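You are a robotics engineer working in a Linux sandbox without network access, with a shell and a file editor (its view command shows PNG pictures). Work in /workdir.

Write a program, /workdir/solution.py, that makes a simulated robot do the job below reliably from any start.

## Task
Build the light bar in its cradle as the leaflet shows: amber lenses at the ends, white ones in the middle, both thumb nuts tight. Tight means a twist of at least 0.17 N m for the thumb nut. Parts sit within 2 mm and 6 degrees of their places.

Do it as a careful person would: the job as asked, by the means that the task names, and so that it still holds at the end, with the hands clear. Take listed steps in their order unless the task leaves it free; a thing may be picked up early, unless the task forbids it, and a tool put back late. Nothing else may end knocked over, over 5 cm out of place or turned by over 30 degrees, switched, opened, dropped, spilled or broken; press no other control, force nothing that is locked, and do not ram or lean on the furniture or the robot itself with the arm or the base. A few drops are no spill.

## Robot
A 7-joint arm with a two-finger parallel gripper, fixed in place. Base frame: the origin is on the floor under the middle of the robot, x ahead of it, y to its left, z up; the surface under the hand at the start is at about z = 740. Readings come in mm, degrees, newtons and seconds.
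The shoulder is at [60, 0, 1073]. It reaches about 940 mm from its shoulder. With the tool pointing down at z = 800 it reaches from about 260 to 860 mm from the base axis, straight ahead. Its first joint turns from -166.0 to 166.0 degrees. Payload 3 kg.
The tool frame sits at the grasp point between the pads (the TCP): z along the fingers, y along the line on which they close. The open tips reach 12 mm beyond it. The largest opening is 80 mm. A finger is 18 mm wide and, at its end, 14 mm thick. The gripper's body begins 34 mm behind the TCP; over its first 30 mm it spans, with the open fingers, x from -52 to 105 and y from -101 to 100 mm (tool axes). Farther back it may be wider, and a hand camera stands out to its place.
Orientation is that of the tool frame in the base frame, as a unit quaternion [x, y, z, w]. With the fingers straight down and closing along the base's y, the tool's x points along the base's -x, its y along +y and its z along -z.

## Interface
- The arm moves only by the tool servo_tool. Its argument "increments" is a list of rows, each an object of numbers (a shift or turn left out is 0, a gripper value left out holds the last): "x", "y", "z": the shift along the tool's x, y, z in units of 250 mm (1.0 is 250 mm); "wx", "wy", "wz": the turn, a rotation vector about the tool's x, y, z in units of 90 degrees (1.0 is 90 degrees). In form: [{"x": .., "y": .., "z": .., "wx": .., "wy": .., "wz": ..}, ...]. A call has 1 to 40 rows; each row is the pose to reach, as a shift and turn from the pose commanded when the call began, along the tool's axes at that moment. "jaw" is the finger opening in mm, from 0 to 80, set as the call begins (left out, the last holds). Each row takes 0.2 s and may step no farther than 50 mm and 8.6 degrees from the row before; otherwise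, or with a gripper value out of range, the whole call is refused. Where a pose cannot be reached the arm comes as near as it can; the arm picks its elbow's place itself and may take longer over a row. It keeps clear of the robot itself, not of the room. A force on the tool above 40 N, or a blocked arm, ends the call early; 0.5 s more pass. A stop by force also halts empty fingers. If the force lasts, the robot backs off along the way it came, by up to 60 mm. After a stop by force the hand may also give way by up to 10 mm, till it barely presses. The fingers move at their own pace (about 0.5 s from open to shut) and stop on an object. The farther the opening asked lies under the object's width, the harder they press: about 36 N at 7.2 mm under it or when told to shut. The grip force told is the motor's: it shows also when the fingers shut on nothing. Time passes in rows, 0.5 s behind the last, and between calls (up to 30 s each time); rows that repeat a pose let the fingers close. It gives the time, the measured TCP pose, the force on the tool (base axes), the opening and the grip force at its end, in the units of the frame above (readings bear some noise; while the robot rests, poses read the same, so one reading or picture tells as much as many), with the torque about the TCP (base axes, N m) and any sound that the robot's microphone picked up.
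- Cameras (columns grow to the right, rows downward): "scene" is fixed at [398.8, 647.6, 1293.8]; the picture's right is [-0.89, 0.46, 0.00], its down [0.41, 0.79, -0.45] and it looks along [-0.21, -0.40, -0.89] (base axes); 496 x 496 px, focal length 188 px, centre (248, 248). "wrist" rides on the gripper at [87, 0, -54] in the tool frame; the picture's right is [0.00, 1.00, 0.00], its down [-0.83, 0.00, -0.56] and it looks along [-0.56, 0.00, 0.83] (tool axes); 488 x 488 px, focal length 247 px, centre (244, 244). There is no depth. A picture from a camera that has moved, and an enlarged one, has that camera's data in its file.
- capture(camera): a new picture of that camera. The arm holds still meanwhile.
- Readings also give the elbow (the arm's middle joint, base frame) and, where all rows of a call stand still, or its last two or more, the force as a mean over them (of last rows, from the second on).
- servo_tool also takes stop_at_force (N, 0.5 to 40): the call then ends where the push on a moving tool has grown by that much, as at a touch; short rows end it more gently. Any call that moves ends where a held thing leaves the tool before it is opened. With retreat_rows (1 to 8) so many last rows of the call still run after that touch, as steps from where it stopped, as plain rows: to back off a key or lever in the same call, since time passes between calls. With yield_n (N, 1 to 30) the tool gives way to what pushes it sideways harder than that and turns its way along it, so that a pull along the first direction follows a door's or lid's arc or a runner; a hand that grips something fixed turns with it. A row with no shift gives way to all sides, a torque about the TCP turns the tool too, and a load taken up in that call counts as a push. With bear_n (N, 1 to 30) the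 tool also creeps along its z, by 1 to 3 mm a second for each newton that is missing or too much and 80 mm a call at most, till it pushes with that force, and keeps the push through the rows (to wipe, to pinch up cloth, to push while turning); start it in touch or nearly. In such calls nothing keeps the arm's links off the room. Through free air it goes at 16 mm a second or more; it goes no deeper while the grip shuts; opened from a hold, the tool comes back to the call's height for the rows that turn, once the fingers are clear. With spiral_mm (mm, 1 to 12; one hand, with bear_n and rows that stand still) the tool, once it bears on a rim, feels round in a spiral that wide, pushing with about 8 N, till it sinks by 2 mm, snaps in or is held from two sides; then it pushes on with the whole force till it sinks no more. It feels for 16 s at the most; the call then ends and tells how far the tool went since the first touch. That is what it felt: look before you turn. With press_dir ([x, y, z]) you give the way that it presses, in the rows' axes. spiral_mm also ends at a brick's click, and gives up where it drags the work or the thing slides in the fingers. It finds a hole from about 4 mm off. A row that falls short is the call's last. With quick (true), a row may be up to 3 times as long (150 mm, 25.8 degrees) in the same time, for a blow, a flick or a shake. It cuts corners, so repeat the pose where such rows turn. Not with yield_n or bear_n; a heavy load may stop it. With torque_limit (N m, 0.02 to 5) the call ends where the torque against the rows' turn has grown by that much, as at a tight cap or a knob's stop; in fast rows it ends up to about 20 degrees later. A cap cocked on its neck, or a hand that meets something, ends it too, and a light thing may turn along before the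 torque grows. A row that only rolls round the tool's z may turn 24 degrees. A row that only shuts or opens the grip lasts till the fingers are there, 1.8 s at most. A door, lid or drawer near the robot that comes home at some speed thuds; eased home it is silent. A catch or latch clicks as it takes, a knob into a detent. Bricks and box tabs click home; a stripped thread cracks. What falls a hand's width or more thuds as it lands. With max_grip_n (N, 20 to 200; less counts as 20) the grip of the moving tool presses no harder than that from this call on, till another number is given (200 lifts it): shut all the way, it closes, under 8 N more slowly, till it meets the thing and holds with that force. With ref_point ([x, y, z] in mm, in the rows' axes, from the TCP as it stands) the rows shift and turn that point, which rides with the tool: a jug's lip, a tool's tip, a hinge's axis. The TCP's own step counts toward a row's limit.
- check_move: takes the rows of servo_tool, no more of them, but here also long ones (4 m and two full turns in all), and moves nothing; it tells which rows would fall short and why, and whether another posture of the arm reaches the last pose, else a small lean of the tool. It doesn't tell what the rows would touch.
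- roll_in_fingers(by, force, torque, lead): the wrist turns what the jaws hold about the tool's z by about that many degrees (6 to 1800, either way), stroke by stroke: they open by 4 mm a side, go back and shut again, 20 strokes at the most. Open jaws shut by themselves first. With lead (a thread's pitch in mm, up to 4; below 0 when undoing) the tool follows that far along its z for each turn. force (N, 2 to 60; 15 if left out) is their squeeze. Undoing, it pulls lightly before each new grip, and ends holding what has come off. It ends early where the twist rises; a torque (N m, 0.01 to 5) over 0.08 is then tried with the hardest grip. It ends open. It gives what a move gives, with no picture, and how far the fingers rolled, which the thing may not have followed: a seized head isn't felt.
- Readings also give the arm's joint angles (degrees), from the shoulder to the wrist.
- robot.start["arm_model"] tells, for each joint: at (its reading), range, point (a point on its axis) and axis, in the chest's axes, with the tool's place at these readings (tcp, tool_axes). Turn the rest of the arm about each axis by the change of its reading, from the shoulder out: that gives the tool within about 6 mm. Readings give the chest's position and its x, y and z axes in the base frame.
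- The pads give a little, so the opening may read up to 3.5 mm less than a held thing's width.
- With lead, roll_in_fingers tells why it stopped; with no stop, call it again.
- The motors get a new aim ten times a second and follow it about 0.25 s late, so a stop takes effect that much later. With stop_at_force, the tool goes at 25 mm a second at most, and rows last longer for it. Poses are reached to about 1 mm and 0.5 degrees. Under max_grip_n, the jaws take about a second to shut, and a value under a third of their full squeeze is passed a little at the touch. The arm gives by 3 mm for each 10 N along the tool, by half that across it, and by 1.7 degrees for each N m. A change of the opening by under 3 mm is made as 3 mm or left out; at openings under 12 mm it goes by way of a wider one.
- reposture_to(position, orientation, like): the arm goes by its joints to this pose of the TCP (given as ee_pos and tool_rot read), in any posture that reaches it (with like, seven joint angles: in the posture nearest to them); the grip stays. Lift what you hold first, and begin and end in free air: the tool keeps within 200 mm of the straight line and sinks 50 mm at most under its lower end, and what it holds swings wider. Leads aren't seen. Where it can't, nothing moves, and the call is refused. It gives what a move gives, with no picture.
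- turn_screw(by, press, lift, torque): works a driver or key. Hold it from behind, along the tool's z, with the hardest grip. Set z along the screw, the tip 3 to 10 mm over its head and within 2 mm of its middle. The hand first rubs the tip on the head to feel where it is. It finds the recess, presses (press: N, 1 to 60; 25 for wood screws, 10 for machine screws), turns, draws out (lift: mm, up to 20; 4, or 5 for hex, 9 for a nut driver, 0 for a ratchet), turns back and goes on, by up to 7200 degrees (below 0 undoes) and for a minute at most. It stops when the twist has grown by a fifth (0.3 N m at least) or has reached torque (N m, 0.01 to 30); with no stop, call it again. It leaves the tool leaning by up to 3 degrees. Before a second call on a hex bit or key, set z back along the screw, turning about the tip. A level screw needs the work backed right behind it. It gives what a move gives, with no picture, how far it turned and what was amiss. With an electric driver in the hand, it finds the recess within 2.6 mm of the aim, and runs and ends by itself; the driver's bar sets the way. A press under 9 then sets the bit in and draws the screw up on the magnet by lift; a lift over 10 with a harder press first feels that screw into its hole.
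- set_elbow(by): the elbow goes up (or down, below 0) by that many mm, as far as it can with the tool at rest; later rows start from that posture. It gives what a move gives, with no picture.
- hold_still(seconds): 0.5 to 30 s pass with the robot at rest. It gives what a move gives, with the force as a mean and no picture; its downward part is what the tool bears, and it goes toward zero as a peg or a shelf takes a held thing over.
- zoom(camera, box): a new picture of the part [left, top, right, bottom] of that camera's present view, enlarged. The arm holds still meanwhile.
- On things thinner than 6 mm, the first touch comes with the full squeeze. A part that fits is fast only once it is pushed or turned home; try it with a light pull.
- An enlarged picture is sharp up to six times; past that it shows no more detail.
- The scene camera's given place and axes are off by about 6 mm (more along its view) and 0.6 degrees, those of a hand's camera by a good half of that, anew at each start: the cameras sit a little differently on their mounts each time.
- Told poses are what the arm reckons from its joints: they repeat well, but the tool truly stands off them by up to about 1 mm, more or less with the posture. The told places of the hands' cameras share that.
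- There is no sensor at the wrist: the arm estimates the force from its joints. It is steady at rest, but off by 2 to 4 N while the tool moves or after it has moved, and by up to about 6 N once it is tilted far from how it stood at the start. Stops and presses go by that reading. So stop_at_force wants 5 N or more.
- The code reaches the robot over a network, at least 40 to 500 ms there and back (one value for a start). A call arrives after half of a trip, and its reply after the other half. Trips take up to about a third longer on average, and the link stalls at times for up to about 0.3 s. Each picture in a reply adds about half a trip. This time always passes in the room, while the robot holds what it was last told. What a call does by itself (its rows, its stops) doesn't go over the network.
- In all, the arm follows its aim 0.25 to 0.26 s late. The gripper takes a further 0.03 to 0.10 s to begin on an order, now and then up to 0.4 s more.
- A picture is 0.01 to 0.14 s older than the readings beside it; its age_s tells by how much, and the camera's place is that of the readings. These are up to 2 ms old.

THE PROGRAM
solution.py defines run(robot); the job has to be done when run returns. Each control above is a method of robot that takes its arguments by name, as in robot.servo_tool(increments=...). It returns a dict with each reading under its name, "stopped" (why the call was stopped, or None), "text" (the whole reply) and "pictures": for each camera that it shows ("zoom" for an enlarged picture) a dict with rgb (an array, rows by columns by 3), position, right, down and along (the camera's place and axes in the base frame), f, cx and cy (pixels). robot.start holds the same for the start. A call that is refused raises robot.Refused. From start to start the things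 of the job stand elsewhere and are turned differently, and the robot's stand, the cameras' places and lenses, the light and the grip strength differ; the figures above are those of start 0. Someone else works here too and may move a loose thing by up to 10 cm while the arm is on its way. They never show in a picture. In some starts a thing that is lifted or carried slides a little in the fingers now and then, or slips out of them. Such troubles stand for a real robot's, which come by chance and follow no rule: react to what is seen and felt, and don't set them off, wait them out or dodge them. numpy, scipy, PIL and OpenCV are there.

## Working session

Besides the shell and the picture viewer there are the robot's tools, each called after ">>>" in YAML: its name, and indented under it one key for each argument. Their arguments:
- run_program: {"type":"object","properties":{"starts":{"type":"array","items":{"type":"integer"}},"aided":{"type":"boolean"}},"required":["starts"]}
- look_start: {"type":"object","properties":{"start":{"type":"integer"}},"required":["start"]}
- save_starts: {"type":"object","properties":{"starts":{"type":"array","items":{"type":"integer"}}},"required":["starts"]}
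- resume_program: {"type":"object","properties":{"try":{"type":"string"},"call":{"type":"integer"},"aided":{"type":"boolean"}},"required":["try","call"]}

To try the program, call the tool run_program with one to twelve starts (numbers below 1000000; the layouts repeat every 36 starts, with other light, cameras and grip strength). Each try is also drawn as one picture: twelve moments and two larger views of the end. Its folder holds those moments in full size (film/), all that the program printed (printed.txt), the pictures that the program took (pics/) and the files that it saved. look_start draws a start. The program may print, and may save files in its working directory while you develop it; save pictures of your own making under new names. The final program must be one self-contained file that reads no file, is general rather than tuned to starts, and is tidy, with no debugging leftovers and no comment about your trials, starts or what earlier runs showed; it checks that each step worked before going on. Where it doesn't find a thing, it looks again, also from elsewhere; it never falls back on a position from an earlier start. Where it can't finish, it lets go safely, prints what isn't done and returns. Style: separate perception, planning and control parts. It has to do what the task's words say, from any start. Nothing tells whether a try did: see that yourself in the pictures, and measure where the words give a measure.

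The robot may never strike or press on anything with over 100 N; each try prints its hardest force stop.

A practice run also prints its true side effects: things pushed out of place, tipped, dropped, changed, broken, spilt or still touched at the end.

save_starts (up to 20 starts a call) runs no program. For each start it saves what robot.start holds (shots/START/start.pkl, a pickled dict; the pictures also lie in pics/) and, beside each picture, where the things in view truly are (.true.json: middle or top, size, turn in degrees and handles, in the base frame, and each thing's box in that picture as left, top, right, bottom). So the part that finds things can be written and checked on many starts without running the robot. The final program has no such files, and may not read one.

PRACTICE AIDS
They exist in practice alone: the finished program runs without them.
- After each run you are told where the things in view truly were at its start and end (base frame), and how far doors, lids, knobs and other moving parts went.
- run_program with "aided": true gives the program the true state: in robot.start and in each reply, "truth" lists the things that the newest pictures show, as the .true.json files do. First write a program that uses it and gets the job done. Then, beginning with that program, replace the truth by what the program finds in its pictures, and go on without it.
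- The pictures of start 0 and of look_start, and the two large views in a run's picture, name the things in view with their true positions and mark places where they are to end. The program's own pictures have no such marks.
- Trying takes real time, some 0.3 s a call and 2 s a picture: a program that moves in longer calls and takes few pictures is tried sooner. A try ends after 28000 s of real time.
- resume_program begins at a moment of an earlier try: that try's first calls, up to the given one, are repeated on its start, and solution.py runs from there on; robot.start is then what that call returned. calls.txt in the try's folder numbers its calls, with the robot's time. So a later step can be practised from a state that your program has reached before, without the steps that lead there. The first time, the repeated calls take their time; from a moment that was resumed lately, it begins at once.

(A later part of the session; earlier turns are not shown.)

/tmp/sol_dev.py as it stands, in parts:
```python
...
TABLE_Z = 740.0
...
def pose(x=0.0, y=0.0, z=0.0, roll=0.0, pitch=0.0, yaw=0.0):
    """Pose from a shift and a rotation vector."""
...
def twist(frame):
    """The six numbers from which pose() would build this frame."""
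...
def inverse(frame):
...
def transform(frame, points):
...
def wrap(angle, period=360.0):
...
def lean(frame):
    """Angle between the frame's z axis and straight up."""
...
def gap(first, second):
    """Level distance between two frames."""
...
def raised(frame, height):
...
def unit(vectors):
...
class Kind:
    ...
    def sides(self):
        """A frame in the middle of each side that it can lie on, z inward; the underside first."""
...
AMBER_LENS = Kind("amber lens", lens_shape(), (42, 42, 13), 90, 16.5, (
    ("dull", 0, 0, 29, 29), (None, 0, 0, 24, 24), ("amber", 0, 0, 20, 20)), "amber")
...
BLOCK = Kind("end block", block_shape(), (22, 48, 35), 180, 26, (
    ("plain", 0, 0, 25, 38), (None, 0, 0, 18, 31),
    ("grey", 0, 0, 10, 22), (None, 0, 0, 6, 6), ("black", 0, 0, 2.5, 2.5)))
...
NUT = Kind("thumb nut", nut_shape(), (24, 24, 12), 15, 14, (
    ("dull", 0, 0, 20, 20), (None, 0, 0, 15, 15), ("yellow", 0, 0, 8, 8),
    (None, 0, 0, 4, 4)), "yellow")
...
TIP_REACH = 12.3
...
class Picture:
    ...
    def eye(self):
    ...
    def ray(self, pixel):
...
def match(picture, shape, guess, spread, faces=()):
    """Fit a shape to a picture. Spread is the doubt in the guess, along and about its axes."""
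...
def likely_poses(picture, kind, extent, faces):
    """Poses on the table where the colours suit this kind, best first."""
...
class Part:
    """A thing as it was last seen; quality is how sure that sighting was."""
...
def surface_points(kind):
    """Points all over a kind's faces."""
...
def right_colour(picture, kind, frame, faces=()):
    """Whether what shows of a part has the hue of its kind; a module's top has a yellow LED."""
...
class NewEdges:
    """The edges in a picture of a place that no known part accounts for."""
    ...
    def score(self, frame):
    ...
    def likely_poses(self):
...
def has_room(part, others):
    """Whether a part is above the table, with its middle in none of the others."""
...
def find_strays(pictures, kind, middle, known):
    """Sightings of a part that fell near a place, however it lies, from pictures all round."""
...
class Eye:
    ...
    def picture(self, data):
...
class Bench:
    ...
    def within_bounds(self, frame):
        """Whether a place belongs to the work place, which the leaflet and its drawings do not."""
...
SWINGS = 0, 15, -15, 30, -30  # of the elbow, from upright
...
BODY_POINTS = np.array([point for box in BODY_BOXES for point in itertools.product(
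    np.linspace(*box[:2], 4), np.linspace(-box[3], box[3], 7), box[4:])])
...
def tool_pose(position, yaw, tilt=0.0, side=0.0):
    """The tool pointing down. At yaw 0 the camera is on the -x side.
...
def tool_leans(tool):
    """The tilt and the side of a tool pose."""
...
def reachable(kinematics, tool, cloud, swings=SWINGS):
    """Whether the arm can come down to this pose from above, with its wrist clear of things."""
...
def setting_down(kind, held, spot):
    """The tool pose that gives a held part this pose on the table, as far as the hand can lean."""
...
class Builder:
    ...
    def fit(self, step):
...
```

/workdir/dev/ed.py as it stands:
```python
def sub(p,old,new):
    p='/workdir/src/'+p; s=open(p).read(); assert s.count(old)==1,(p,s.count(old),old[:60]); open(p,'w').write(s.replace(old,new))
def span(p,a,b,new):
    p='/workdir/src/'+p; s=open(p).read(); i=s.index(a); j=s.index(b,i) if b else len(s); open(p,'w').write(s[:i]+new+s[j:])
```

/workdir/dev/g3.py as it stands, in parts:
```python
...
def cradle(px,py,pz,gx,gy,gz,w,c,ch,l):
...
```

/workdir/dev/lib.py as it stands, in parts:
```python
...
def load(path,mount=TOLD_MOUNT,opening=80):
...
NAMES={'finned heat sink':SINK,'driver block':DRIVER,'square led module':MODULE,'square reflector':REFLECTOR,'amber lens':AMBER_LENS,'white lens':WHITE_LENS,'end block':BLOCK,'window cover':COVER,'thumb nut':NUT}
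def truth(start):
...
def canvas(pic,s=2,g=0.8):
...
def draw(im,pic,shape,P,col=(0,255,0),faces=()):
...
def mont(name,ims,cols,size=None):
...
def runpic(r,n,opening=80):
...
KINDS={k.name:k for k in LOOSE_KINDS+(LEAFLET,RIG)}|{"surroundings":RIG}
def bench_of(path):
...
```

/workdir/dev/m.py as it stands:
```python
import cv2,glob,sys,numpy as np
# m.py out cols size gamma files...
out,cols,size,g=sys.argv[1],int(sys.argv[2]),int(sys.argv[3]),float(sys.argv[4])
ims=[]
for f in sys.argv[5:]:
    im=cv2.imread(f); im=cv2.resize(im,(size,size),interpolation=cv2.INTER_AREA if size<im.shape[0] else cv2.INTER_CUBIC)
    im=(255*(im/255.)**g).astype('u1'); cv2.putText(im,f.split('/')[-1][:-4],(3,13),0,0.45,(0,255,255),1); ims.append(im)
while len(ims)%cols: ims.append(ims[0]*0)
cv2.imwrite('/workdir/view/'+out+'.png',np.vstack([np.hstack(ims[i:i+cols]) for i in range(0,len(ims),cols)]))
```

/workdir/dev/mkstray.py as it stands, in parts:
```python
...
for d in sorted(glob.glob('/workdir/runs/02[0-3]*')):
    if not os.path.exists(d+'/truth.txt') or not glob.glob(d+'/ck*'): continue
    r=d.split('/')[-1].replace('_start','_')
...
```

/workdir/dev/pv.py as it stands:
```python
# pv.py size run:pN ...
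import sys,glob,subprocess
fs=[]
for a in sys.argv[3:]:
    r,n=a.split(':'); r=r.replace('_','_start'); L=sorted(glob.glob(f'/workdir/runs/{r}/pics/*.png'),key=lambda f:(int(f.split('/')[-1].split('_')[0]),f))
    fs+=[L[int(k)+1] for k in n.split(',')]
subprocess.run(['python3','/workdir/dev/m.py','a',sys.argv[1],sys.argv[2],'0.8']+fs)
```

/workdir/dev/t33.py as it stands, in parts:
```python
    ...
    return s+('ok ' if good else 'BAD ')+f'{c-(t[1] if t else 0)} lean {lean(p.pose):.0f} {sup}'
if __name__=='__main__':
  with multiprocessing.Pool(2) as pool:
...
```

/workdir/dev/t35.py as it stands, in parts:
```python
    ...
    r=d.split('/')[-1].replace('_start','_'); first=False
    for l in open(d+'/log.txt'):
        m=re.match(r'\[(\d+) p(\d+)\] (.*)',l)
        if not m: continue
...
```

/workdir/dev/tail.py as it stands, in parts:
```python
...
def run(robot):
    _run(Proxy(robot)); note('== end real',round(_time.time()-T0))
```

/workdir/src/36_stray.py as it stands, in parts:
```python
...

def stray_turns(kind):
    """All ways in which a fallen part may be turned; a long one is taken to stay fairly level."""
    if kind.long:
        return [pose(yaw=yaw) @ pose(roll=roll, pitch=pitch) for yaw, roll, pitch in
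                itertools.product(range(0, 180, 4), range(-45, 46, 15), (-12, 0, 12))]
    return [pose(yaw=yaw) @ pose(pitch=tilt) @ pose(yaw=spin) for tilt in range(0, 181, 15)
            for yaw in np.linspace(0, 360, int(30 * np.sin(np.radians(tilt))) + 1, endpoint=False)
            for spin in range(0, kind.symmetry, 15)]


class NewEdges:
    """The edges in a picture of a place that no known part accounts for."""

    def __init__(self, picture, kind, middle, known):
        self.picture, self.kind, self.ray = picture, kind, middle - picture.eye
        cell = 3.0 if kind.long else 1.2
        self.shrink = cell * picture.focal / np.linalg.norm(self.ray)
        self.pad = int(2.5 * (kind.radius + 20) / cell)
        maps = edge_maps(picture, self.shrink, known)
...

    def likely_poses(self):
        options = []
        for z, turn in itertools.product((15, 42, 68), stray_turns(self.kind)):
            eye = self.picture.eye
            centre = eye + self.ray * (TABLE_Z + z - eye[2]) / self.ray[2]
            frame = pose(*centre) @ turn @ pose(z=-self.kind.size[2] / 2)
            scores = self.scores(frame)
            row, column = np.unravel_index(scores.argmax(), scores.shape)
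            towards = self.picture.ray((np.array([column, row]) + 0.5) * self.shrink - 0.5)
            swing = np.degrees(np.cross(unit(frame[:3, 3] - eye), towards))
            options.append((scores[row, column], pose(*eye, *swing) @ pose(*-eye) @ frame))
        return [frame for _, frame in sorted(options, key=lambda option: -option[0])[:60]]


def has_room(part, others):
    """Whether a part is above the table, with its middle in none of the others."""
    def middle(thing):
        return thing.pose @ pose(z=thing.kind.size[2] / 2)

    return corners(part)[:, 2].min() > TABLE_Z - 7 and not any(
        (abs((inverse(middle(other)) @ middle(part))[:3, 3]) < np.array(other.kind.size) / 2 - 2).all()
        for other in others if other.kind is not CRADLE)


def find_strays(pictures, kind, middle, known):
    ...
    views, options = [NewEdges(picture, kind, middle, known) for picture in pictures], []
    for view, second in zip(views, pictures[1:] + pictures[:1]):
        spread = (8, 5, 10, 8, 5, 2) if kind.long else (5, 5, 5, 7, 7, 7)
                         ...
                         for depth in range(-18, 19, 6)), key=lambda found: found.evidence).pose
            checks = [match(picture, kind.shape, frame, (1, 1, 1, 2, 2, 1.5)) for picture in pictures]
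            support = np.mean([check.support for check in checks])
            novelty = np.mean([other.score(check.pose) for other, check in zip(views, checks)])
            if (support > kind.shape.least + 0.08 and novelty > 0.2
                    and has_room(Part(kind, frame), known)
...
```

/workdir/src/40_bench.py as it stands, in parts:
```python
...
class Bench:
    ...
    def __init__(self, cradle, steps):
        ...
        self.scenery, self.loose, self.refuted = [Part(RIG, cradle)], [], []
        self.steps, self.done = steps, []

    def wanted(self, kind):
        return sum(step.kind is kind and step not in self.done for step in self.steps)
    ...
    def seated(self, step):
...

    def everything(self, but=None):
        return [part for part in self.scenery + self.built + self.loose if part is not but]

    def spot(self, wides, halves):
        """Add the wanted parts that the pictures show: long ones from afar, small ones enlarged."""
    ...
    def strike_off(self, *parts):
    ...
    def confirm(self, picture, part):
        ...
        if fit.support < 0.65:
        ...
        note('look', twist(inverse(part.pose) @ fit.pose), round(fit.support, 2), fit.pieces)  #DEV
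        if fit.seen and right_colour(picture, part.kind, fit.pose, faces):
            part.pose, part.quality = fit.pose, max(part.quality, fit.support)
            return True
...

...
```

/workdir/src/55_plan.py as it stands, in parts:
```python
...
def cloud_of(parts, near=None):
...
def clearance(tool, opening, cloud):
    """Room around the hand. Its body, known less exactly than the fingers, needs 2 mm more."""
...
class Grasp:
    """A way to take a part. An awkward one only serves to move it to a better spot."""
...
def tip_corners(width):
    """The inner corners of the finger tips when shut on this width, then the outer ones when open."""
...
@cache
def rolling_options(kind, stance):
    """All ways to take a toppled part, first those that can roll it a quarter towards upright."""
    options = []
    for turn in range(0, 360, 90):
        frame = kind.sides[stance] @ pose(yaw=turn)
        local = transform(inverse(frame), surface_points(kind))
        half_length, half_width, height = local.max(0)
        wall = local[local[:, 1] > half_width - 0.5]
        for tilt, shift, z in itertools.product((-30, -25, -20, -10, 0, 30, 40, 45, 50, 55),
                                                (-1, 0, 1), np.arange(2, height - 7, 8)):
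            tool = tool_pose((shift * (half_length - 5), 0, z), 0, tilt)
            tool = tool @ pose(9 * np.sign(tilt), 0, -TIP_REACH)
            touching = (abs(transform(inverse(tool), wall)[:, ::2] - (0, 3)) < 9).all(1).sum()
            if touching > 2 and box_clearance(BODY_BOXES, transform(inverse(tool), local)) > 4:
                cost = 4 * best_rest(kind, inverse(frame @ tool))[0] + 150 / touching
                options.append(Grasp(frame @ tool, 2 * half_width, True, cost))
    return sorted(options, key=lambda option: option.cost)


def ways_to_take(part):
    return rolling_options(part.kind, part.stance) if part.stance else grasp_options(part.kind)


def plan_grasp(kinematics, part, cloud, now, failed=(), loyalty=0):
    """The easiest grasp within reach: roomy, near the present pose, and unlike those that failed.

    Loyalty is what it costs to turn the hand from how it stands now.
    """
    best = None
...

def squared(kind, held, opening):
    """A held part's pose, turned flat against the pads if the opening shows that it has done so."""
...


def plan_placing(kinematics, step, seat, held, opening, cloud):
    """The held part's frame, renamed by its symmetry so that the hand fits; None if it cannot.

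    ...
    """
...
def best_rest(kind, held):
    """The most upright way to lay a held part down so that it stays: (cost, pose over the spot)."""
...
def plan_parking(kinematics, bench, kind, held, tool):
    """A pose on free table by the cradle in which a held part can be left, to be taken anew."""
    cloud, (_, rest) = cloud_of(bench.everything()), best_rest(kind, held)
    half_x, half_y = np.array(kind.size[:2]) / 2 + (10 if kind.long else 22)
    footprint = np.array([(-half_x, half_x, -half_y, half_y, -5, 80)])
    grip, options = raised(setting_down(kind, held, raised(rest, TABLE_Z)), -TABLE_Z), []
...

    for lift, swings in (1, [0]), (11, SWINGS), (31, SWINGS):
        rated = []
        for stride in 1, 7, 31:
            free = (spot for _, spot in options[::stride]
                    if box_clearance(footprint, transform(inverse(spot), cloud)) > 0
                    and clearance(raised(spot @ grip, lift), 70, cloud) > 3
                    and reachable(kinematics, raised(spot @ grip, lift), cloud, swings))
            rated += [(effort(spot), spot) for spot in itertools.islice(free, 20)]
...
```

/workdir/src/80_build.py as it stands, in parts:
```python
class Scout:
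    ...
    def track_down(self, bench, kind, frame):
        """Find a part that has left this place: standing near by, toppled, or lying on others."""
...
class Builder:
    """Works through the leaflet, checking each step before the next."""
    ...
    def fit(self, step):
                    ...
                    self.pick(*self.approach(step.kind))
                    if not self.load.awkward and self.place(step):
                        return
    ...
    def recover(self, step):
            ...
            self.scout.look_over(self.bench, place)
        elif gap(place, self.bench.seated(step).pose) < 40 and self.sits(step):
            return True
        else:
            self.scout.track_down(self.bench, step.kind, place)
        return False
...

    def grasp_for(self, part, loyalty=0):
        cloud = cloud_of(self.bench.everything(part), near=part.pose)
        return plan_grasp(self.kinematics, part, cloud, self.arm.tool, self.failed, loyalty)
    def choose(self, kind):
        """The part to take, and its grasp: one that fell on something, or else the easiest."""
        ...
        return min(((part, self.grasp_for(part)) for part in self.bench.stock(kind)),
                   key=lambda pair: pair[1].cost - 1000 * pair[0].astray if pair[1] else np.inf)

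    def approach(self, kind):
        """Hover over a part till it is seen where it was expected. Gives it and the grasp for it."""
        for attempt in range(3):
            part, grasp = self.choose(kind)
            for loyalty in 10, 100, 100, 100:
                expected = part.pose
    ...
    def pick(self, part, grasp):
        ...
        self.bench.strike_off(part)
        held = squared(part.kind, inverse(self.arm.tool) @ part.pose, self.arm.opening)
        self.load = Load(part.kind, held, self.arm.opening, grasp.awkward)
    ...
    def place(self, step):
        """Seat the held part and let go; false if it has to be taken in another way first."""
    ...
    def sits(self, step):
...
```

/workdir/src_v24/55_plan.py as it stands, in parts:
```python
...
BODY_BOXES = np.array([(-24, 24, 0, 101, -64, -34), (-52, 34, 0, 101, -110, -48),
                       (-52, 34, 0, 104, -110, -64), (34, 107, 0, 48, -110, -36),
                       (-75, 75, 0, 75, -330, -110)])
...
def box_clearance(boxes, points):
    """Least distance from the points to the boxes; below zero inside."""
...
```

View /workdir/view/a.png

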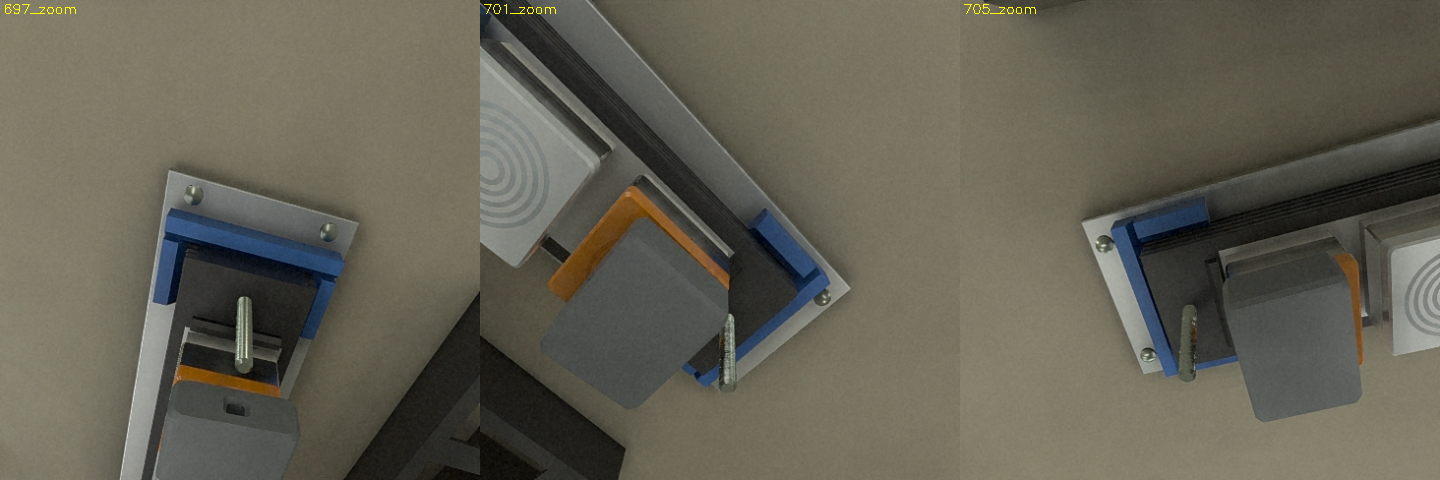

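```bash
cd /workdir/dev && cat > /tmp/b.py <<'E'
from lib import *
K,B,c=bench_of('../runs/027_start12/ck619.pkl')
for n,mid in (229,[562.6,234.1,770]),:
    pictures=[runpic('027_12',m)[1] for m in (n,n+1,n+2)]; kind=BLOCK; known=B.known; middle=np.array(mid)
    views=[NewEdges(p,kind,middle,known) for p in pictures]
    out=[]
    for yaw in range(0,180,10):
        g=B.bar@pose(-100,3,70,yaw=yaw)@pose(pitch=90)@pose(z=-17.5)
        f=match(pictures[2],kind.shape,g,(2,2,2,4,4,4)).pose
        checks=[match(p,kind.shape,f,(1,1,1,2,2,1.5)) for p in pictures]
        out.append((sum(k.support for k in checks),yaw,f,checks))
    _,yaw,f,checks=max(out,key=lambda o:o[0])
    print(yaw,transform(inverse(B.bar)@f,(0,0,17.5)),[(round(k.support,2),k.pieces) for k in checks],[o.score(k.pose) for o,k in zip(views,checks)])
    for v in views:
        L=v.likely_poses(); print([round(float(v.score(g)),2) for g in L[::6]], np.linalg.norm(f[:3,3]-v.picture.eye), [np.linalg.norm(v.ray*(740+z-v.picture.eye[2])/v.ray[2]) for z in (15,42,68)])
    ims=[]
    for p,k in zip(pictures,checks):
        im=canvas(p,1); draw(im,p,kind.shape,k.pose); ims.append(im)
    mont('a',ims,3)
E
PYTHONPATH=.:$PYTHONPATH python3 /tmp/b.py
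```

```text
170 [-100.36    3.64   70.43] [(np.float64(0.68), 34), (np.float64(0.46), 47), (np.float64(0.63), 38)] [np.float32(0.2083999), np.float32(0.24656868), np.float32(0.34085074)]
[0.4, 0.37, 0.34, 0.34, 0.28, 0.26, 0.35, 0.33, 0.33, 0.22] 185.9288710469045 [np.float64(209.41677778402803), np.float64(179.1763341067066), np.float64(150.05590686187855)]
[0.29, 0.31, 0.31, 0.24, 0.28, 0.3, 0.31, 0.3, 0.28, 0.22] 141.2901043716688 [np.float64(208.98631979440867), np.float64(178.71043539117034), np.float64(149.55588003990377)]
[0.41, 0.25, 0.35, 0.29, 0.34, 0.29, 0.31, 0.28, 0.28, 0.23] 151.589019878809 [np.float64(209.88429383135676), np.float64(179.64008282995906), np.float64(150.51602779157608)]
```

View /workdir/view/a.png

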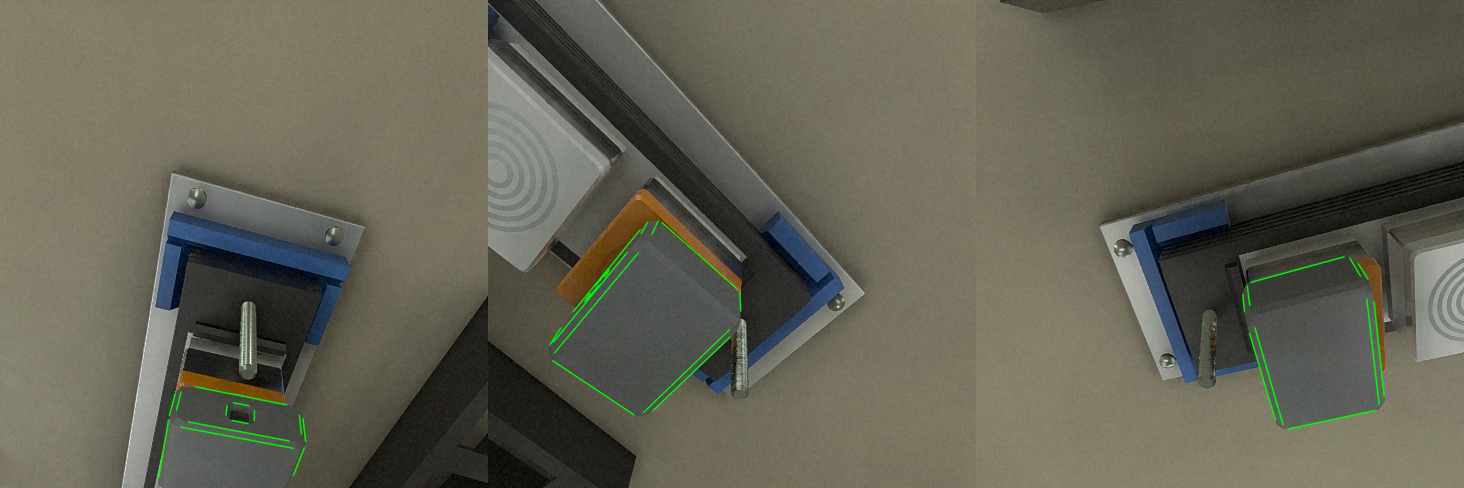

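```bash
cd /workdir/dev && cat > t34.py <<'E'
from lib import *
import re,multiprocessing
cv2.setNumThreads(1)
def cases(runs):
    C=[]
    for d in sorted(sum((glob.glob(f'/workdir/runs/{r}_start*') for r in runs),[])):
        if not os.path.exists(d+'/truth.txt'): continue
        T={int(l.split(' ',1)[0]):l.split(' ',1)[1] for l in open(d+'/truth.txt')}
        cks=sorted(glob.glob(d+'/ck*'),key=lambda f:int(f.split('ck')[-1][:-4])); cnt=0
        for l in open(d+'/log.txt'):
            m=re.match(r'\[(\d+) p(\d+)\] (.*)',l)
            if not m: continue
            call,n,txt=int(m[1]),int(m[2]),m[3]
            if txt.startswith('== ') and 'end real' not in txt: name=[k for k in KINDS if txt[3:].startswith(k)][0]; cnt=0
            if txt.startswith('!! seek'):
                cnt+=1
                if cnt>4: continue
                mid=np.r_[[float(v) for v in txt.split('[')[1].split(']')[0].split()],770]
                ck=[f for f in cks if int(f.split('ck')[-1][:-4])<=call][-1]; K,B,c=bench_of(ck)
                ts={}
                for j in (n-2,n-1,n):
                    for t in eval(T.get(j,'[]')):
                        if NAMES.get(t[0]) is KINDS[name] and np.linalg.norm(np.array(t[1][:2])-mid[:2])<85 and not any(p.kind is KINDS[name] and np.linalg.norm(transform(p.pose,(0,0,p.kind.size[2]/2))-t[1])<5 for p in B.known): ts[tuple(np.round(np.array(t[1])/5))]=t
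                C.append((d.split('/')[-1].replace('start',''),n,ck,name,mid,list(ts.values())))
    return C
def f(i):
    r,n,ck,name,mid,ts=C[i]; K,B,c=bench_of(ck); k=KINDS[name]; P=[runpic(r,m)[1] for m in (n-2,n-1,n)]; t0=time.time()
    L=[p for p in find_strays(P,k,mid,B.known) if B.within_bounds(p.floor)]
    s=f'{i} {r} {n} {name[:9]:9} true {[(round(t[1][2]-740),t[3]) for t in ts]} {time.time()-t0:.0f}s '
    if not L: return s+('MISS' if ts else 'ok none')
    p=L[0]; c=transform(p.pose,(0,0,k.size[2]/2))
    good=any(np.linalg.norm(c-t[1])<4 and (abs(lean(p.pose)-t[3])<8 or k in(BLOCK,NUT) and abs(180-lean(p.pose)-t[3])<8) for t in ts)
    return s+('ok' if good else f'BAD {c} lean {lean(p.pose):.0f} {[t[1] for t in ts]}')
C=cases(sys.argv[1].split(','))
if __name__=='__main__':
  print(len(C))
  with multiprocessing.Pool(2) as pool:
    for s in pool.imap(f,[int(a) for a in sys.argv[2:]] or range(len(C))): print(s,flush=True)
E
timeout 570 python3 t34.py 026,027 > /tmp/s0.txt 2>&1; wc -l /tmp/s0.txt; head -1 /tmp/s0.txt; grep -v ' ok' /tmp/s0.txt | cut -c1-200 | head -30; tail -3 /tmp/s0.txt
```

```text
53 /tmp/s0.txt
120
120
2 026_0 33 heat sink true [(19, 118)] 56s MISS
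17 026_3 109 end block true [(76, 90)] 24s MISS
19 026_3 124 end block true [] 23s BAD [359.7  461.87 765.12] lean 90 []
20 026_3 139 end block true [] 23s BAD [284.96 523.   760.79] lean 90 []
27 026_5 165 thumb nut true [(11, 90)] 6s BAD [616.23 370.28 755.41] lean 90 [[615.0, 369.0, 751.0]]
28 026_6 30 heat sink true [] 49s BAD [ 455.24 -169.61  767.84] lean 14 []
38 026_8 161 window co true [(68, 21)] 20s BAD [ 474.16 -243.12  803.87] lean 18 [[475.0, -244.0, 808.0]]
49 027_12 166 amber len true [(62, 10)] 23s ok
50 027_12 191 amber len true [] 19s ok none
51 027_12 194 amber len true [] 19s ok none
```

```bash
cd /workdir/dev && cp -r ../src ../src_v27b && cat > /tmp/e.py <<'E'
from ed import *
span('36_stray.py','def stray_turns','class NewEdges','''def stray_turns(kind):
    """The ways in which a fallen part may be turned: flat on a side, and leaning anyhow."""
    flat = [pose(yaw=yaw) @ pose(0, 0, 0, *twist(inverse(side))[3:])
            for side in kind.sides for yaw in range(0, 180, 2 if kind.long else 6)]
    if kind.long:
        return flat, [pose(yaw=yaw) @ pose(roll=roll, pitch=pitch) for yaw, roll, pitch in
                      itertools.product(range(0, 180, 4), range(-45, 46, 15), (-12, 0, 12))]
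    return flat, [
        pose(yaw=yaw) @ pose(pitch=tilt) @ pose(yaw=spin) for tilt in range(15, 166, 15)
        for yaw in np.linspace(0, 360, int(30 * np.sin(np.radians(tilt))) + 1, endpoint=False)
        for spin in range(0, kind.symmetry, 15)]


''')
span('36_stray.py','    def likely_poses(self):','def has_room','''    def likely_poses(self, turns):
        """The poses with these turns in which the part suits this picture best."""
        kind, eye, options = self.kind, self.picture.eye, []
        for z, turn in itertools.product((15, 42, 70), turns):
            centre = eye + self.ray * (TABLE_Z + z - eye[2]) / self.ray[2]
            frame = pose(*centre) @ turn @ pose(z=-kind.size[2] / 2)
            scores = self.scores(frame)
            row, column = np.unravel_index(scores.argmax(), scores.shape)
            towards = self.picture.ray((np.array([column, row]) + 0.5) * self.shrink - 0.5)
            swing = np.degrees(np.cross(unit(frame[:3, 3] - eye), towards))
            options.append((scores[row, column], pose(*eye, *swing) @ pose(*-eye) @ frame))
        count = int(np.clip(len(turns) / 8, 30, 60))
        spread = (8, 5, 10, 8, 5, 2) if kind.long else (5, 5, 5, 7, 7, 7)
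        fits = [match(self.picture, kind.shape, guess, spread)
                for _, guess in sorted(options, key=lambda option: -option[0])[:count]]
        fits.sort(key=lambda fit: -fit.evidence * self.score(fit.pose))
        return [fit.pose for fit in fits[:count // 7]]


''')
span('36_stray.py','    for view, second in zip(views','            checks = [match','''    pairs = zip(views, pictures[1:] + pictures[:1])
    for (view, second), turns in itertools.product(pairs, stray_turns(kind)):
        for guess in view.likely_poses(turns):
            ray = unit(guess[:3, 3] - view.picture.eye)
            frame = max((match(second, kind.shape, pose(*ray * depth) @ guess, (2, 2, 2, 4, 4, 3))
                         for depth in range(-18, 19, 6)), key=lambda found: found.evidence).pose
''')
E
PYTHONPATH=. python3 /tmp/e.py && (timeout 3000 python3 t34.py 026,027 > /tmp/s1.txt 2>&1 &) ; sleep 420; cat /tmp/s1.txt | grep -v ' ok' | cut -c1-200; tail -1 /tmp/s1.txt
```

```text
120
2 026_0 33 heat sink true [(19, 118)] 90s MISS
19 026_3 124 end block true [] 40s BAD [359.65 461.85 765.  ] lean 90 []
19 026_3 124 end block true [] 40s BAD [359.65 461.85 765.  ] lean 90 []
```

```bash
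cd /workdir/dev && cat > /tmp/e.py <<'E'
from ed import *
span('55_plan.py','@cache\ndef rolling_options','def ways_to_take','''@cache
def rolling_options(kind, stance):
    """All ways to take a toppled part, first those that can roll it a quarter towards upright.

    Those across its corners only serve to get it out of a tight spot.
    """
    options = []
    for turn in range(0, 360, 15):
        frame = kind.sides[stance] @ pose(yaw=turn)
        local = transform(inverse(frame), surface_points(kind))
        half_length, half_width, height = local.max(0)
        if turn % 90:
            options += [Grasp(frame @ tool_pose((0, 0, z + TIP_REACH), 0), 2 * half_width, True,
                              1000 + abs(wrap(turn, 90)) + z) for z in np.arange(2, height - 7, 4)]
            continue
        wall = local[local[:, 1] > half_width - 0.5]
        for tilt, shift, z in itertools.product((-30, -25, -20, -10, 0, 30, 40, 45, 50, 55),
                                                (-1, 0, 1), np.arange(2, height - 7, 8)):
            tool = tool_pose((shift * (half_length - 5), 0, z), 0, tilt)
            tool = tool @ pose(9 * np.sign(tilt), 0, -TIP_REACH)
            touching = (abs(transform(inverse(tool), wall)[:, ::2] - (0, 3)) < 9).all(1).sum()
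            if touching > 2 and box_clearance(BODY_BOXES, transform(inverse(tool), local)) > 4:
                cost = 4 * best_rest(kind, inverse(frame @ tool))[0] + 150 / touching
                options.append(Grasp(frame @ tool, 2 * half_width, True, cost))
    return sorted(options, key=lambda option: option.cost)


''')
span('55_plan.py','def squared','def plan_placing','''def squared(part, tool, opening):
    """A part's pose in the hand, turned flat against the pads if the opening shows that it did."""
    side = part.kind.sides[part.stance]
    held, size = inverse(tool) @ part.pose @ side, abs(side[:3, :3].T) @ part.kind.size
    across = held[1, :2]
    axes = [axis for axis in (0, 1) if abs(opening - size[axis]) < 1.5 and abs(across[axis]) > 0.3]
    if axes and part.kind is not NUT:
        axis = max(axes, key=lambda axis: abs(across[axis]))
        held = held @ pose(yaw=wrap(np.degrees(np.arctan2(across[1], across[0])) - 90 * axis, 180))
    return held @ inverse(side)


''')
sub('80_build.py','held = squared(part.kind, inverse(self.arm.tool) @ part.pose, self.arm.opening)','held = squared(part, self.arm.tool, self.arm.opening)')
sub('55_plan.py','''    for lift, swings in (1, [0]), (11, SWINGS), (31, SWINGS):
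''','''    def vacant(spot):
        return (box_clearance(footprint, transform(inverse(spot), cloud)) > 0
                and all(clearance(hand, 80, cloud_of([Part(kind, spot @ rest)])) > 15
                        for hand in bench.reserved))

    for lift, swings in (1, [0]), (11, SWINGS), (31, SWINGS):
''')
sub('55_plan.py','''                    if box_clearance(footprint, transform(inverse(spot), cloud)) > 0
                    and clearance(raised(spot @ grip, lift), 70, cloud) > 3
''','''                    if vacant(spot) and clearance(raised(spot @ grip, lift), 70, cloud) > 3
''')
sub('40_bench.py','''        self.steps, self.done = steps, []
''','''        self.steps, self.done = steps, []
        self.reserved = []  # poses of the hand that a part which is moved aside has to leave free
''')
sub('40_bench.py','''    def everything(self, but=None):
        return [part for part in self.scenery + self.built + self.loose if part is not but]''','''    def everything(self, *but):
        return [part for part in self.scenery + self.built + self.loose if part not in but]''')
sub('80_build.py','''    def grasp_for(self, part, loyalty=0):
        cloud = cloud_of(self.bench.everything(part), near=part.pose)''','''    def grasp_for(self, part, loyalty=0, without=None):
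        cloud = cloud_of(self.bench.everything(part, without), near=part.pose)''')
sub('80_build.py','''    def approach(self, kind):
        """Hover over a part till it is seen where it was expected. Gives it and the grasp for it."""
        for attempt in range(3):
            part, grasp = self.choose(kind)
''','''    def obstacle_to(self, part):
        """A loose part that keeps the hand from this one, with its grasp; else this one, with none."""
        for other in sorted(self.bench.loose, key=lambda other: other.kind.long):
            if other is not part and gap(other.pose, part.pose) < other.kind.radius + 150:
                freed = self.grasp_for(part, without=other)
                grasp = freed and self.grasp_for(other)
                if grasp:
                    self.bench.reserved = [freed.tool]
                    return other, grasp
        return part, None

    def approach(self, kind):
        """Hover over a part till it is seen where it was expected. Gives it and the grasp for it."""
        for attempt in range(3):
            self.bench.reserved = []
            part, grasp = self.choose(kind)
            if attempt and not grasp:
                part, grasp = self.obstacle_to(part)
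''')
sub('80_build.py','''                    if not self.load.awkward and self.place(step):''','''                    if self.load.kind is step.kind and not self.load.awkward and self.place(step):''')
sub('80_build.py','''        elif gap(place, self.bench.seated(step).pose) < 40 and self.sits(step):
            return True
        else:
            self.scout.track_down(self.bench, step.kind, place)''','''        elif gap(place, self.bench.seated(step).pose) < 40 and self.sits(step):
            return True
        else:
            self.scout.track_down(self.bench, lost.kind, place)''')
sub('80_build.py','pair[1].cost - 1000 * pair[0].astray','pair[1].cost - 1e4 * pair[0].astray')
E
PYTHONPATH=. python3 /tmp/e.py && cat > /tmp/a.py <<'E'
from lib import *
for r,k,tw in ('18',AMBER_LENS,[ 420.66,470.51,758.4,89.35,20.45,-129.75]),('22',BLOCK,[523.47,225.6,751.58,-37.07,84.84,37.65]):
    K,B,c=bench_of(sorted(glob.glob(f'../runs/027_start{r}/ck*'))[-1]); p=Part(k,pose(*tw),1); B.loose=[q for q in B.loose if gap(q.pose,p.pose)>25]+[p]
    b=Builder.__new__(Builder); b.bench=B; b.kinematics=K; b.failed=[]; b.arm=types.SimpleNamespace(tool=c['aim'])
    t=time.time(); g=b.grasp_for(p); print(r,g and (g.cost,tool_leans(g.tool),g.tool[2,3]),time.time()-t)
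    o,g=b.obstacle_to(p); print(o.kind.name,g and g.cost,twist(inverse(B.bar)@o.pose),time.time()-t)
    B.strike_off(o); s=plan_parking(K,B,o.kind,inverse(g.tool)@o.pose,g.tool); print(s is not None and twist(inverse(B.bar)@s),time.time()-t)
    B.loose.append(Part(o.kind,s,1)); g=b.grasp_for(p); print(r,g and (g.cost,tool_leans(g.tool)))
E
PYTHONPATH=.:$PYTHONPATH python3 /tmp/a.py;  cat /tmp/s1.txt | grep -v ' ok' | cut -c1-200; tail -1 /tmp/s1.txt
```

```text
18 None 3.1887900829315186
window cover 15.76642398759223 [ -39.71  152.59   -6.1     0.16    0.15 -177.64] 5.378132581710815
[-174.81  139.86   -6.3    -0.      0.     -0.02] 7.339530944824219
18 (np.float64(112.01480900695238), array([-4.11,  0.02]))
22 (np.float64(1053.7630489255603), array([-0.66,  0.04]), np.float64(766.7681241698609)) 1.9470033645629883
window cover 16.249680120745886 [-14.51 125.42  -6.12   0.02  -0.   172.08] 2.0324838161468506
False 8.792401790618896
120
2 026_0 33 heat sink true [(19, 118)] 90s MISS
19 026_3 124 end block true [] 40s BAD [359.65 461.85 765.  ] lean 90 []
20 026_3 139 end block true [] 41s BAD [284.96 523.   760.79] lean 90 []
22 026_5 100 window co true [] 21s ok noneTraceback (most recent call last):
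  File "/tmp/a.py", line 8, in <module>
    B.loose.append(Part(o.kind,s,1)); g=b.grasp_for(p); print(r,g and (g.cost,tool_leans(g.tool)))
                                        ~~~~~~~~~~~^^^
  File "/tmp/sol_dev.py", line 1916, in grasp_for
    cloud = cloud_of(self.bench.everything(part, without), near=part.pose)
  File "/tmp/sol_dev.py", line 1265, in cloud_of
    cloud = np.concatenate([transform(part.pose, surface_points(part.kind)) for part in parts])
                            ~~~~~~~~~^^^^^^^^^^^^^^^^^^^^^^^^^^^^^^^^^^^^^^
  File "/tmp/sol_dev.py", line 57, in transform
    return np.asarray(points, float) @ frame[:3, :3].T + frame[:3, 3]
                                       ~~~~~^^^^^^^^
TypeError: 'NoneType' object is not subscriptable
```

```bash
cd /workdir/dev && cat > /tmp/a.py <<'E'
from lib import *
for r,k,tw in ('22',BLOCK,[523.47,225.6,751.58,-37.07,84.84,37.65]),:
    K,B,c=bench_of(sorted(glob.glob(f'../runs/027_start{r}/ck*'))[-1]); p=Part(k,pose(*tw),1); B.loose=[q for q in B.loose if gap(q.pose,p.pose)>25]+[p]
    b=Builder.__new__(Builder); b.bench=B; b.kinematics=K; b.failed=[]; b.arm=types.SimpleNamespace(tool=c['aim'])
    print(twist(B.bar),[(q.kind.name,twist(inverse(B.bar)@q.pose)[[0,1,5]].round()) for q in B.loose+B.scenery])
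    o,g=b.obstacle_to(p); B.strike_off(o); kind=o.kind; held=inverse(g.tool)@o.pose
    cloud, (_, rest) = cloud_of(B.everything()), best_rest(kind, held)
    half_x, half_y = np.array(kind.size[:2]) / 2 + 10
    footprint = np.array([(-half_x, half_x, -half_y, half_y, -5, 80)]); grip=raised(setting_down(kind, held, raised(rest, TABLE_Z)), -TABLE_Z)
    for y in range(160,-161,-20):
        l=''
        for x in range(-450,351,25):
            spot=B.cradle.pose@pose(x,y)
            l+='#' if box_clearance(footprint, transform(inverse(spot), cloud))<=0 else 'r' if clearance(B.reserved[0],80,cloud_of([Part(kind,spot@rest)]))<=15 else 'c' if clearance(raised(spot@grip,1),70,cloud)<=3 else '.' if reachable(K,raised(spot@grip,1),cloud) else 'u'
        print(l)
E
PYTHONPATH=.:$PYTHONPATH python3 /tmp/a.py
```

```text
[462.06 150.64 746.24   0.02   0.05 -89.87] [('thumb nut', array([246., 119., 104.])), ('thumb nut', array([188., 181.,  90.])), ('window cover', array([-15., 125., 172.])), ('end block', array([-75.,  62., 103.])), ('test rig', array([ 0., -0., -0.])), ('leaflet', array([-43., 236.,  -2.]))]
####rrrrrrrrrrrrrrr##############
####rrrrrrrrrrrrrrr##############
####rrrr#########################
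####rrr##########################
####rrr##########################
rrrrr###########################r
rrrrr###########################r
rrrrr###########################r
rrrrr###########################r
rrrrr###########################r
rrrrr###########################r
rrrrr###########################r
rrrrrrrrrrrrrrrrrrrrrrrrrrrrrrrrr
rrrrrrrrrrrrrrrrrrrrrrrrrrrrrrrrr
rrrrrrrrrrrrrrrrrrrrrrrrrrrrrrrrr
rrrrrrrrrrrrrrrrrrrrrrrrrrrrrrrrr
rrrrrrrrrrrrrrrrrrrrrrrrrrrrrrrrr
```

```bash
cd /workdir/dev && cat > /tmp/e.py <<'E'
from ed import *
span('55_plan.py','    def vacant(spot):','    for lift, swings in','')
sub('55_plan.py','''                    if vacant(spot) and clearance(raised(spot @ grip, lift), 70, cloud) > 3
''','''                    if box_clearance(footprint, transform(inverse(spot), taken)) > 0
                    and clearance(raised(spot @ grip, lift), 70, cloud) > 3
''')
sub('55_plan.py','''    half_x, half_y = np.array(kind.size[:2]) / 2 + (10 if kind.long else 22)
''','''    taken = np.concatenate([cloud, *(transform(hand, np.r_[BODY_POINTS, tip_corners(80)])
                                     for hand in bench.reserved)])
    half_x, half_y = np.array(kind.size[:2]) / 2 + (10 if kind.long else 22)
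''')
E
PYTHONPATH=. python3 /tmp/e.py && cat > /tmp/a.py <<'E'
from lib import *
for r,k,tw in ('18',AMBER_LENS,[ 420.66,470.51,758.4,89.35,20.45,-129.75]),('22',BLOCK,[523.47,225.6,751.58,-37.07,84.84,37.65]):
    K,B,c=bench_of(sorted(glob.glob(f'../runs/027_start{r}/ck*'))[-1]); p=Part(k,pose(*tw),1); B.loose=[q for q in B.loose if gap(q.pose,p.pose)>25]+[p]
    b=Builder.__new__(Builder); b.bench=B; b.kinematics=K; b.failed=[]; b.arm=types.SimpleNamespace(tool=c['aim'])
    t=time.time(); g=b.grasp_for(p); print(r,g and (g.cost,tool_leans(g.tool),g.tool[2,3]),time.time()-t)
    o,g=b.obstacle_to(p); print(o.kind.name,g and g.cost,twist(inverse(B.bar)@o.pose),time.time()-t)
    B.strike_off(o); s=plan_parking(K,B,o.kind,inverse(g.tool)@o.pose,g.tool); print(s is not None and twist(inverse(B.bar)@s),time.time()-t)
    B.loose.append(Part(o.kind,s,1)); g=b.grasp_for(p); print(r,g and (g.cost,tool_leans(g.tool)))
E
PYTHONPATH=.:$PYTHONPATH python3 /tmp/a.py;  cat /tmp/s1.txt | grep -v ' ok' | cut -c1-200; tail -1 /tmp/s1.txt
```

```text
18 None 2.8091254234313965
window cover 15.76642398759223 [ -39.71  152.59   -6.1     0.16    0.15 -177.64] 4.648575067520142
[-199.8   159.87   -6.3    -0.      0.     -0.02] 6.372986555099487
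18 (np.float64(112.01480900695238), array([-4.11,  0.02]))
22 (np.float64(1053.7630489255603), array([-0.66,  0.04]), np.float64(766.7681241698609)) 1.6733014583587646
window cover 16.249680120745886 [-14.51 125.42  -6.12   0.02  -0.   172.08] 1.7703843116760254
[ -24.84 -140.07   -6.3     0.      0.    179.93] 3.9921045303344727
22 (np.float64(95.45523278944783), array([50.36,  0.55]))
120
2 026_0 33 heat sink true [(19, 118)] 90s MISS
19 026_3 124 end block true [] 40s BAD [359.65 461.85 765.  ] lean 90 []
20 026_3 139 end block true [] 41s BAD [284.96 523.   760.79] lean 90 []
27 026_5 165 thumb nut true [(11, 90)] 10s MISS
27 026_5 165 thumb nut true [(11, 90)] 10s MISS
```

```bash
cd /workdir/dev && pkill -f t34.py; cat > /tmp/e.py <<'E'
from ed import *
sub('36_stray.py','def likely_poses(self, turns):','def likely_poses(self, turns, count):')
sub('36_stray.py','''        count = int(np.clip(len(turns) / 8, 30, 60))
''','')
sub('36_stray.py','-option[0])[:count]]','-option[0])[:8 * count]]')
sub('36_stray.py','fits[:count // 7]','fits[:count]')
span('36_stray.py','    pairs = zip(views','            ray = unit','''    flat, leaning = stray_turns(kind)
    for view, second in zip(views, pictures[1:] + pictures[:1]):
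        for guess in view.likely_poses(flat, 4) + view.likely_poses(leaning, 7):
''')
E
PYTHONPATH=. python3 /tmp/e.py; cat > /tmp/c.py <<'E'
import sys; sys.argv=['x','026,027']
from t34 import *
print(' '.join(str(i) for i,c in enumerate(C) if c[5] and not KINDS[c[3]].long))
E
L=$(PYTHONPATH=.:$PYTHONPATH python3 /tmp/c.py); echo $L; (timeout 3000 python3 t34.py 026,027 $L > /tmp/s1.txt 2>&1 &) ; sleep 560; grep -v ' ok' /tmp/s1.txt | cut -c1-200; tail -1 /tmp/s1.txt
```

```text
4 5 7 10 11 12 13 14 15 16 17 25 26 27 29 34 35 36 37 39 40 41 42 43 44 47 49 52 53 58 59 61 62 63 64 65 66 67 70 82 87 89 90 91 92 97 98 101 104 105 107 112 119
120
92 027_18 167 amber len true [(20, 69)] 25s ok
```

```bash
for i in $(seq 56); do pgrep -f t34.py >/dev/null || break; sleep 10; done; grep -v ' ok' /tmp/s1.txt | cut -c1-200; tail -1 /tmp/s1.txt; wc -l /tmp/s1.txt
```

```text
120
112 027_23 101 end block true [(11, 90)] 24s MISS
119 027_23 238 thumb nut true [(11, 90)] 12s ok
54 /tmp/s1.txt
```

```bash
cd /workdir/dev && grep '!!' ../runs/027_start23/log.txt | cut -c1-160 | head -12; python3 pv.py 3 480 027_23:99,100,101
```

```text
[38 p18] !! stop [ -9.31 -82.27  -9.47   1.84   0.4   -9.24] ['ee_pos: [379.4, 37.9, 822.1]', 'force: [1.3, 0.3, -0.2]', 'torque: [-0.12, 0.22, 0.05]', 'gripper
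[38 p18] !! trouble the part slipped out of the fingers
[51 p23] !! stop [ -7.73 -71.7   -8.62   1.08   0.02  -7.95] ['ee_pos: [389.8, 39.9, 821.6]', 'force: [0.8, 0.9, -0.7]', 'torque: [-0.35, 0.13, -0.03]', 'grippe
[51 p23] !! trouble the part slipped out of the fingers
[108 p44] !! stop [-23.32  41.47  -0.24  -0.27  -0.36 -37.21] ['ee_pos: [432.0, 352.9, 806.3]', 'force: [1.5, 0.3, 0.7]', 'torque: [-0.16, 0.2, 0.07]', 'gripper
[108 p44] !! trouble the part slipped out of the fingers
[242 p91] !! DROP end block 33 {'([-165.0, 141.0, 5.0], 162.0, 90)', '([-92.0, 66.0, 12.0], -178.0, 0)'}
[242 p91] !! trouble the part slipped out of the fingers
[244 p92] !! look again
[247 p93] !! look again
[268 p101] !! seek [606.86 236.28] None
[280 p104] !! seek [242.86 146.28] None
```

View /workdir/view/a.png

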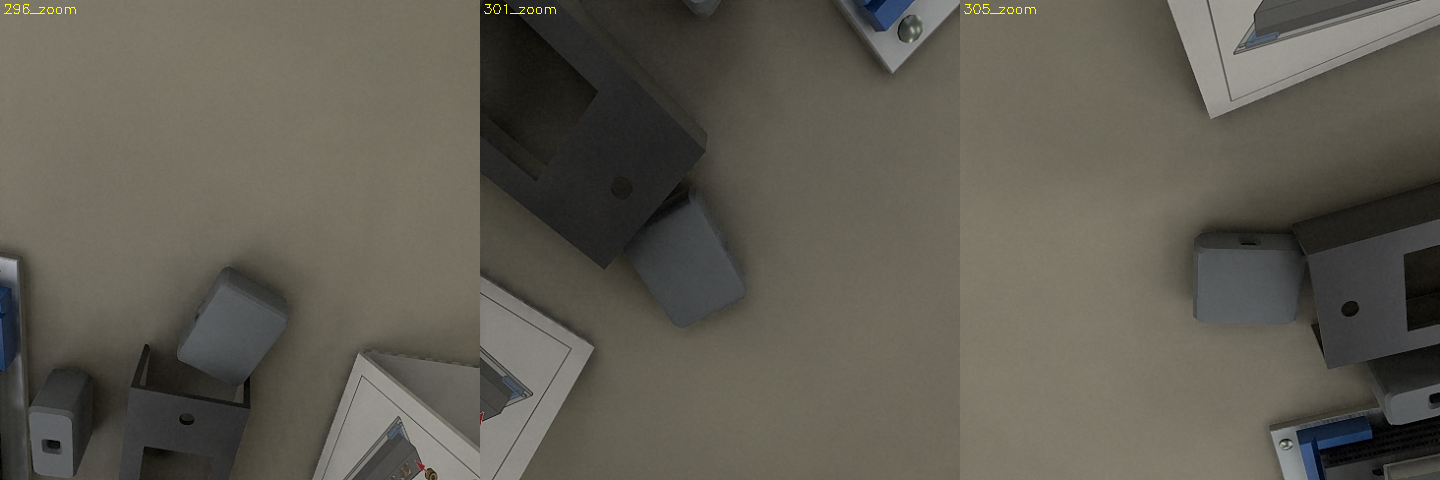

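```bash
cd /workdir/dev && cat > t35.py <<'E'
import sys; I=[int(a) for a in sys.argv[2:]]; sys.argv=sys.argv[:2]
from t34 import *
for i in I:
    r,n,ck,name,middle,ts=C[i]; K,B,c=bench_of(ck); kind=KINDS[name]; pictures=[runpic(r,m)[1] for m in (n-2,n-1,n)]; known=B.known
    views=[NewEdges(p,kind,middle,known) for p in pictures]; flat,leaning=stray_turns(kind); out=[]
    for view,second in zip(views,pictures[1:]+pictures[:1]):
        for g in view.likely_poses(flat,4)+view.likely_poses(leaning,7):
            ray=unit(g[:3,3]-view.picture.eye)
            frame=max((match(second,kind.shape,pose(*ray*d)@g,(2,2,2,4,4,3)) for d in range(-18,19,6)),key=lambda f:f.evidence).pose
            checks=[match(p,kind.shape,frame,(1,1,1,2,2,1.5)) for p in pictures]
            cc=transform(frame,(0,0,kind.size[2]/2))
            out.append((np.mean([k.support for k in checks]),str((cc-(ts[0][1] if ts else 0)).round())+f' {round(lean(frame))} {np.array([k.support for k in checks])} {np.array([o.score(k.pose) for o,k in zip(views,checks)])} {has_room(Part(kind,frame),known)}',checks))
    out.sort(key=lambda o:-o[0]); print(i,r,n,name,ts)
    for o in out[:8]: print('  ',round(o[0],2),o[1])
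    ims=[]
    for p,k in zip(pictures,out[0][2]):
        im=canvas(p,1); draw(im,p,kind.shape,k.pose); ims.append(im)
    mont('a',ims,3)
E
python3 t35.py 026,027 112
```

```text
112 027_23 101 end block [('end block', [604.0, 215.0, 751.0], 162.0, 90)]
   0.44 [1. 0. 0.] 90 [0.52 0.36 0.45] [0.41 0.33 0.44] True
   0.44 [0. 0. 1.] 90 [0.52 0.37 0.45] [0.41 0.33 0.42] True
   0.44 [0. 0. 1.] 90 [0.52 0.37 0.44] [0.4  0.3  0.42] True
   0.44 [0. 0. 1.] 90 [0.52 0.37 0.44] [0.4  0.3  0.42] True
   0.44 [0. 1. 1.] 89 [0.52 0.37 0.43] [0.41 0.33 0.42] True
   0.44 [ 1. -0.  0.] 90 [0.51 0.36 0.44] [0.4  0.3  0.42] True
   0.44 [ 1. -0.  0.] 90 [0.52 0.36 0.44] [0.4  0.3  0.42] True
   0.44 [ 1. -0.  0.] 90 [0.51 0.36 0.44] [0.4  0.3  0.42] True
```

```bash
cd /workdir/dev && cat > /tmp/e.py <<'E'
from ed import *
sub('36_stray.py','if (support > kind.shape.least + 0.08 and novelty > 0.2','if (novelty > 0.2 and support + novelty / 2 > kind.shape.least + 0.2')
sub('40_bench.py','''        if fit.seen and right_colour(picture, part.kind, fit.pose, faces):
            part.pose''','''        unmoved = part.stance and fit.support > 0.3 and gap(fit.pose, part.pose) < 2
        if (fit.seen or unmoved) and right_colour(picture, part.kind, fit.pose, faces):
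            part.pose''')
E
PYTHONPATH=. python3 /tmp/e.py; cd ..; dev/mk.sh dev/nonut.py dev/drop.py
```

```text
(no output)
```

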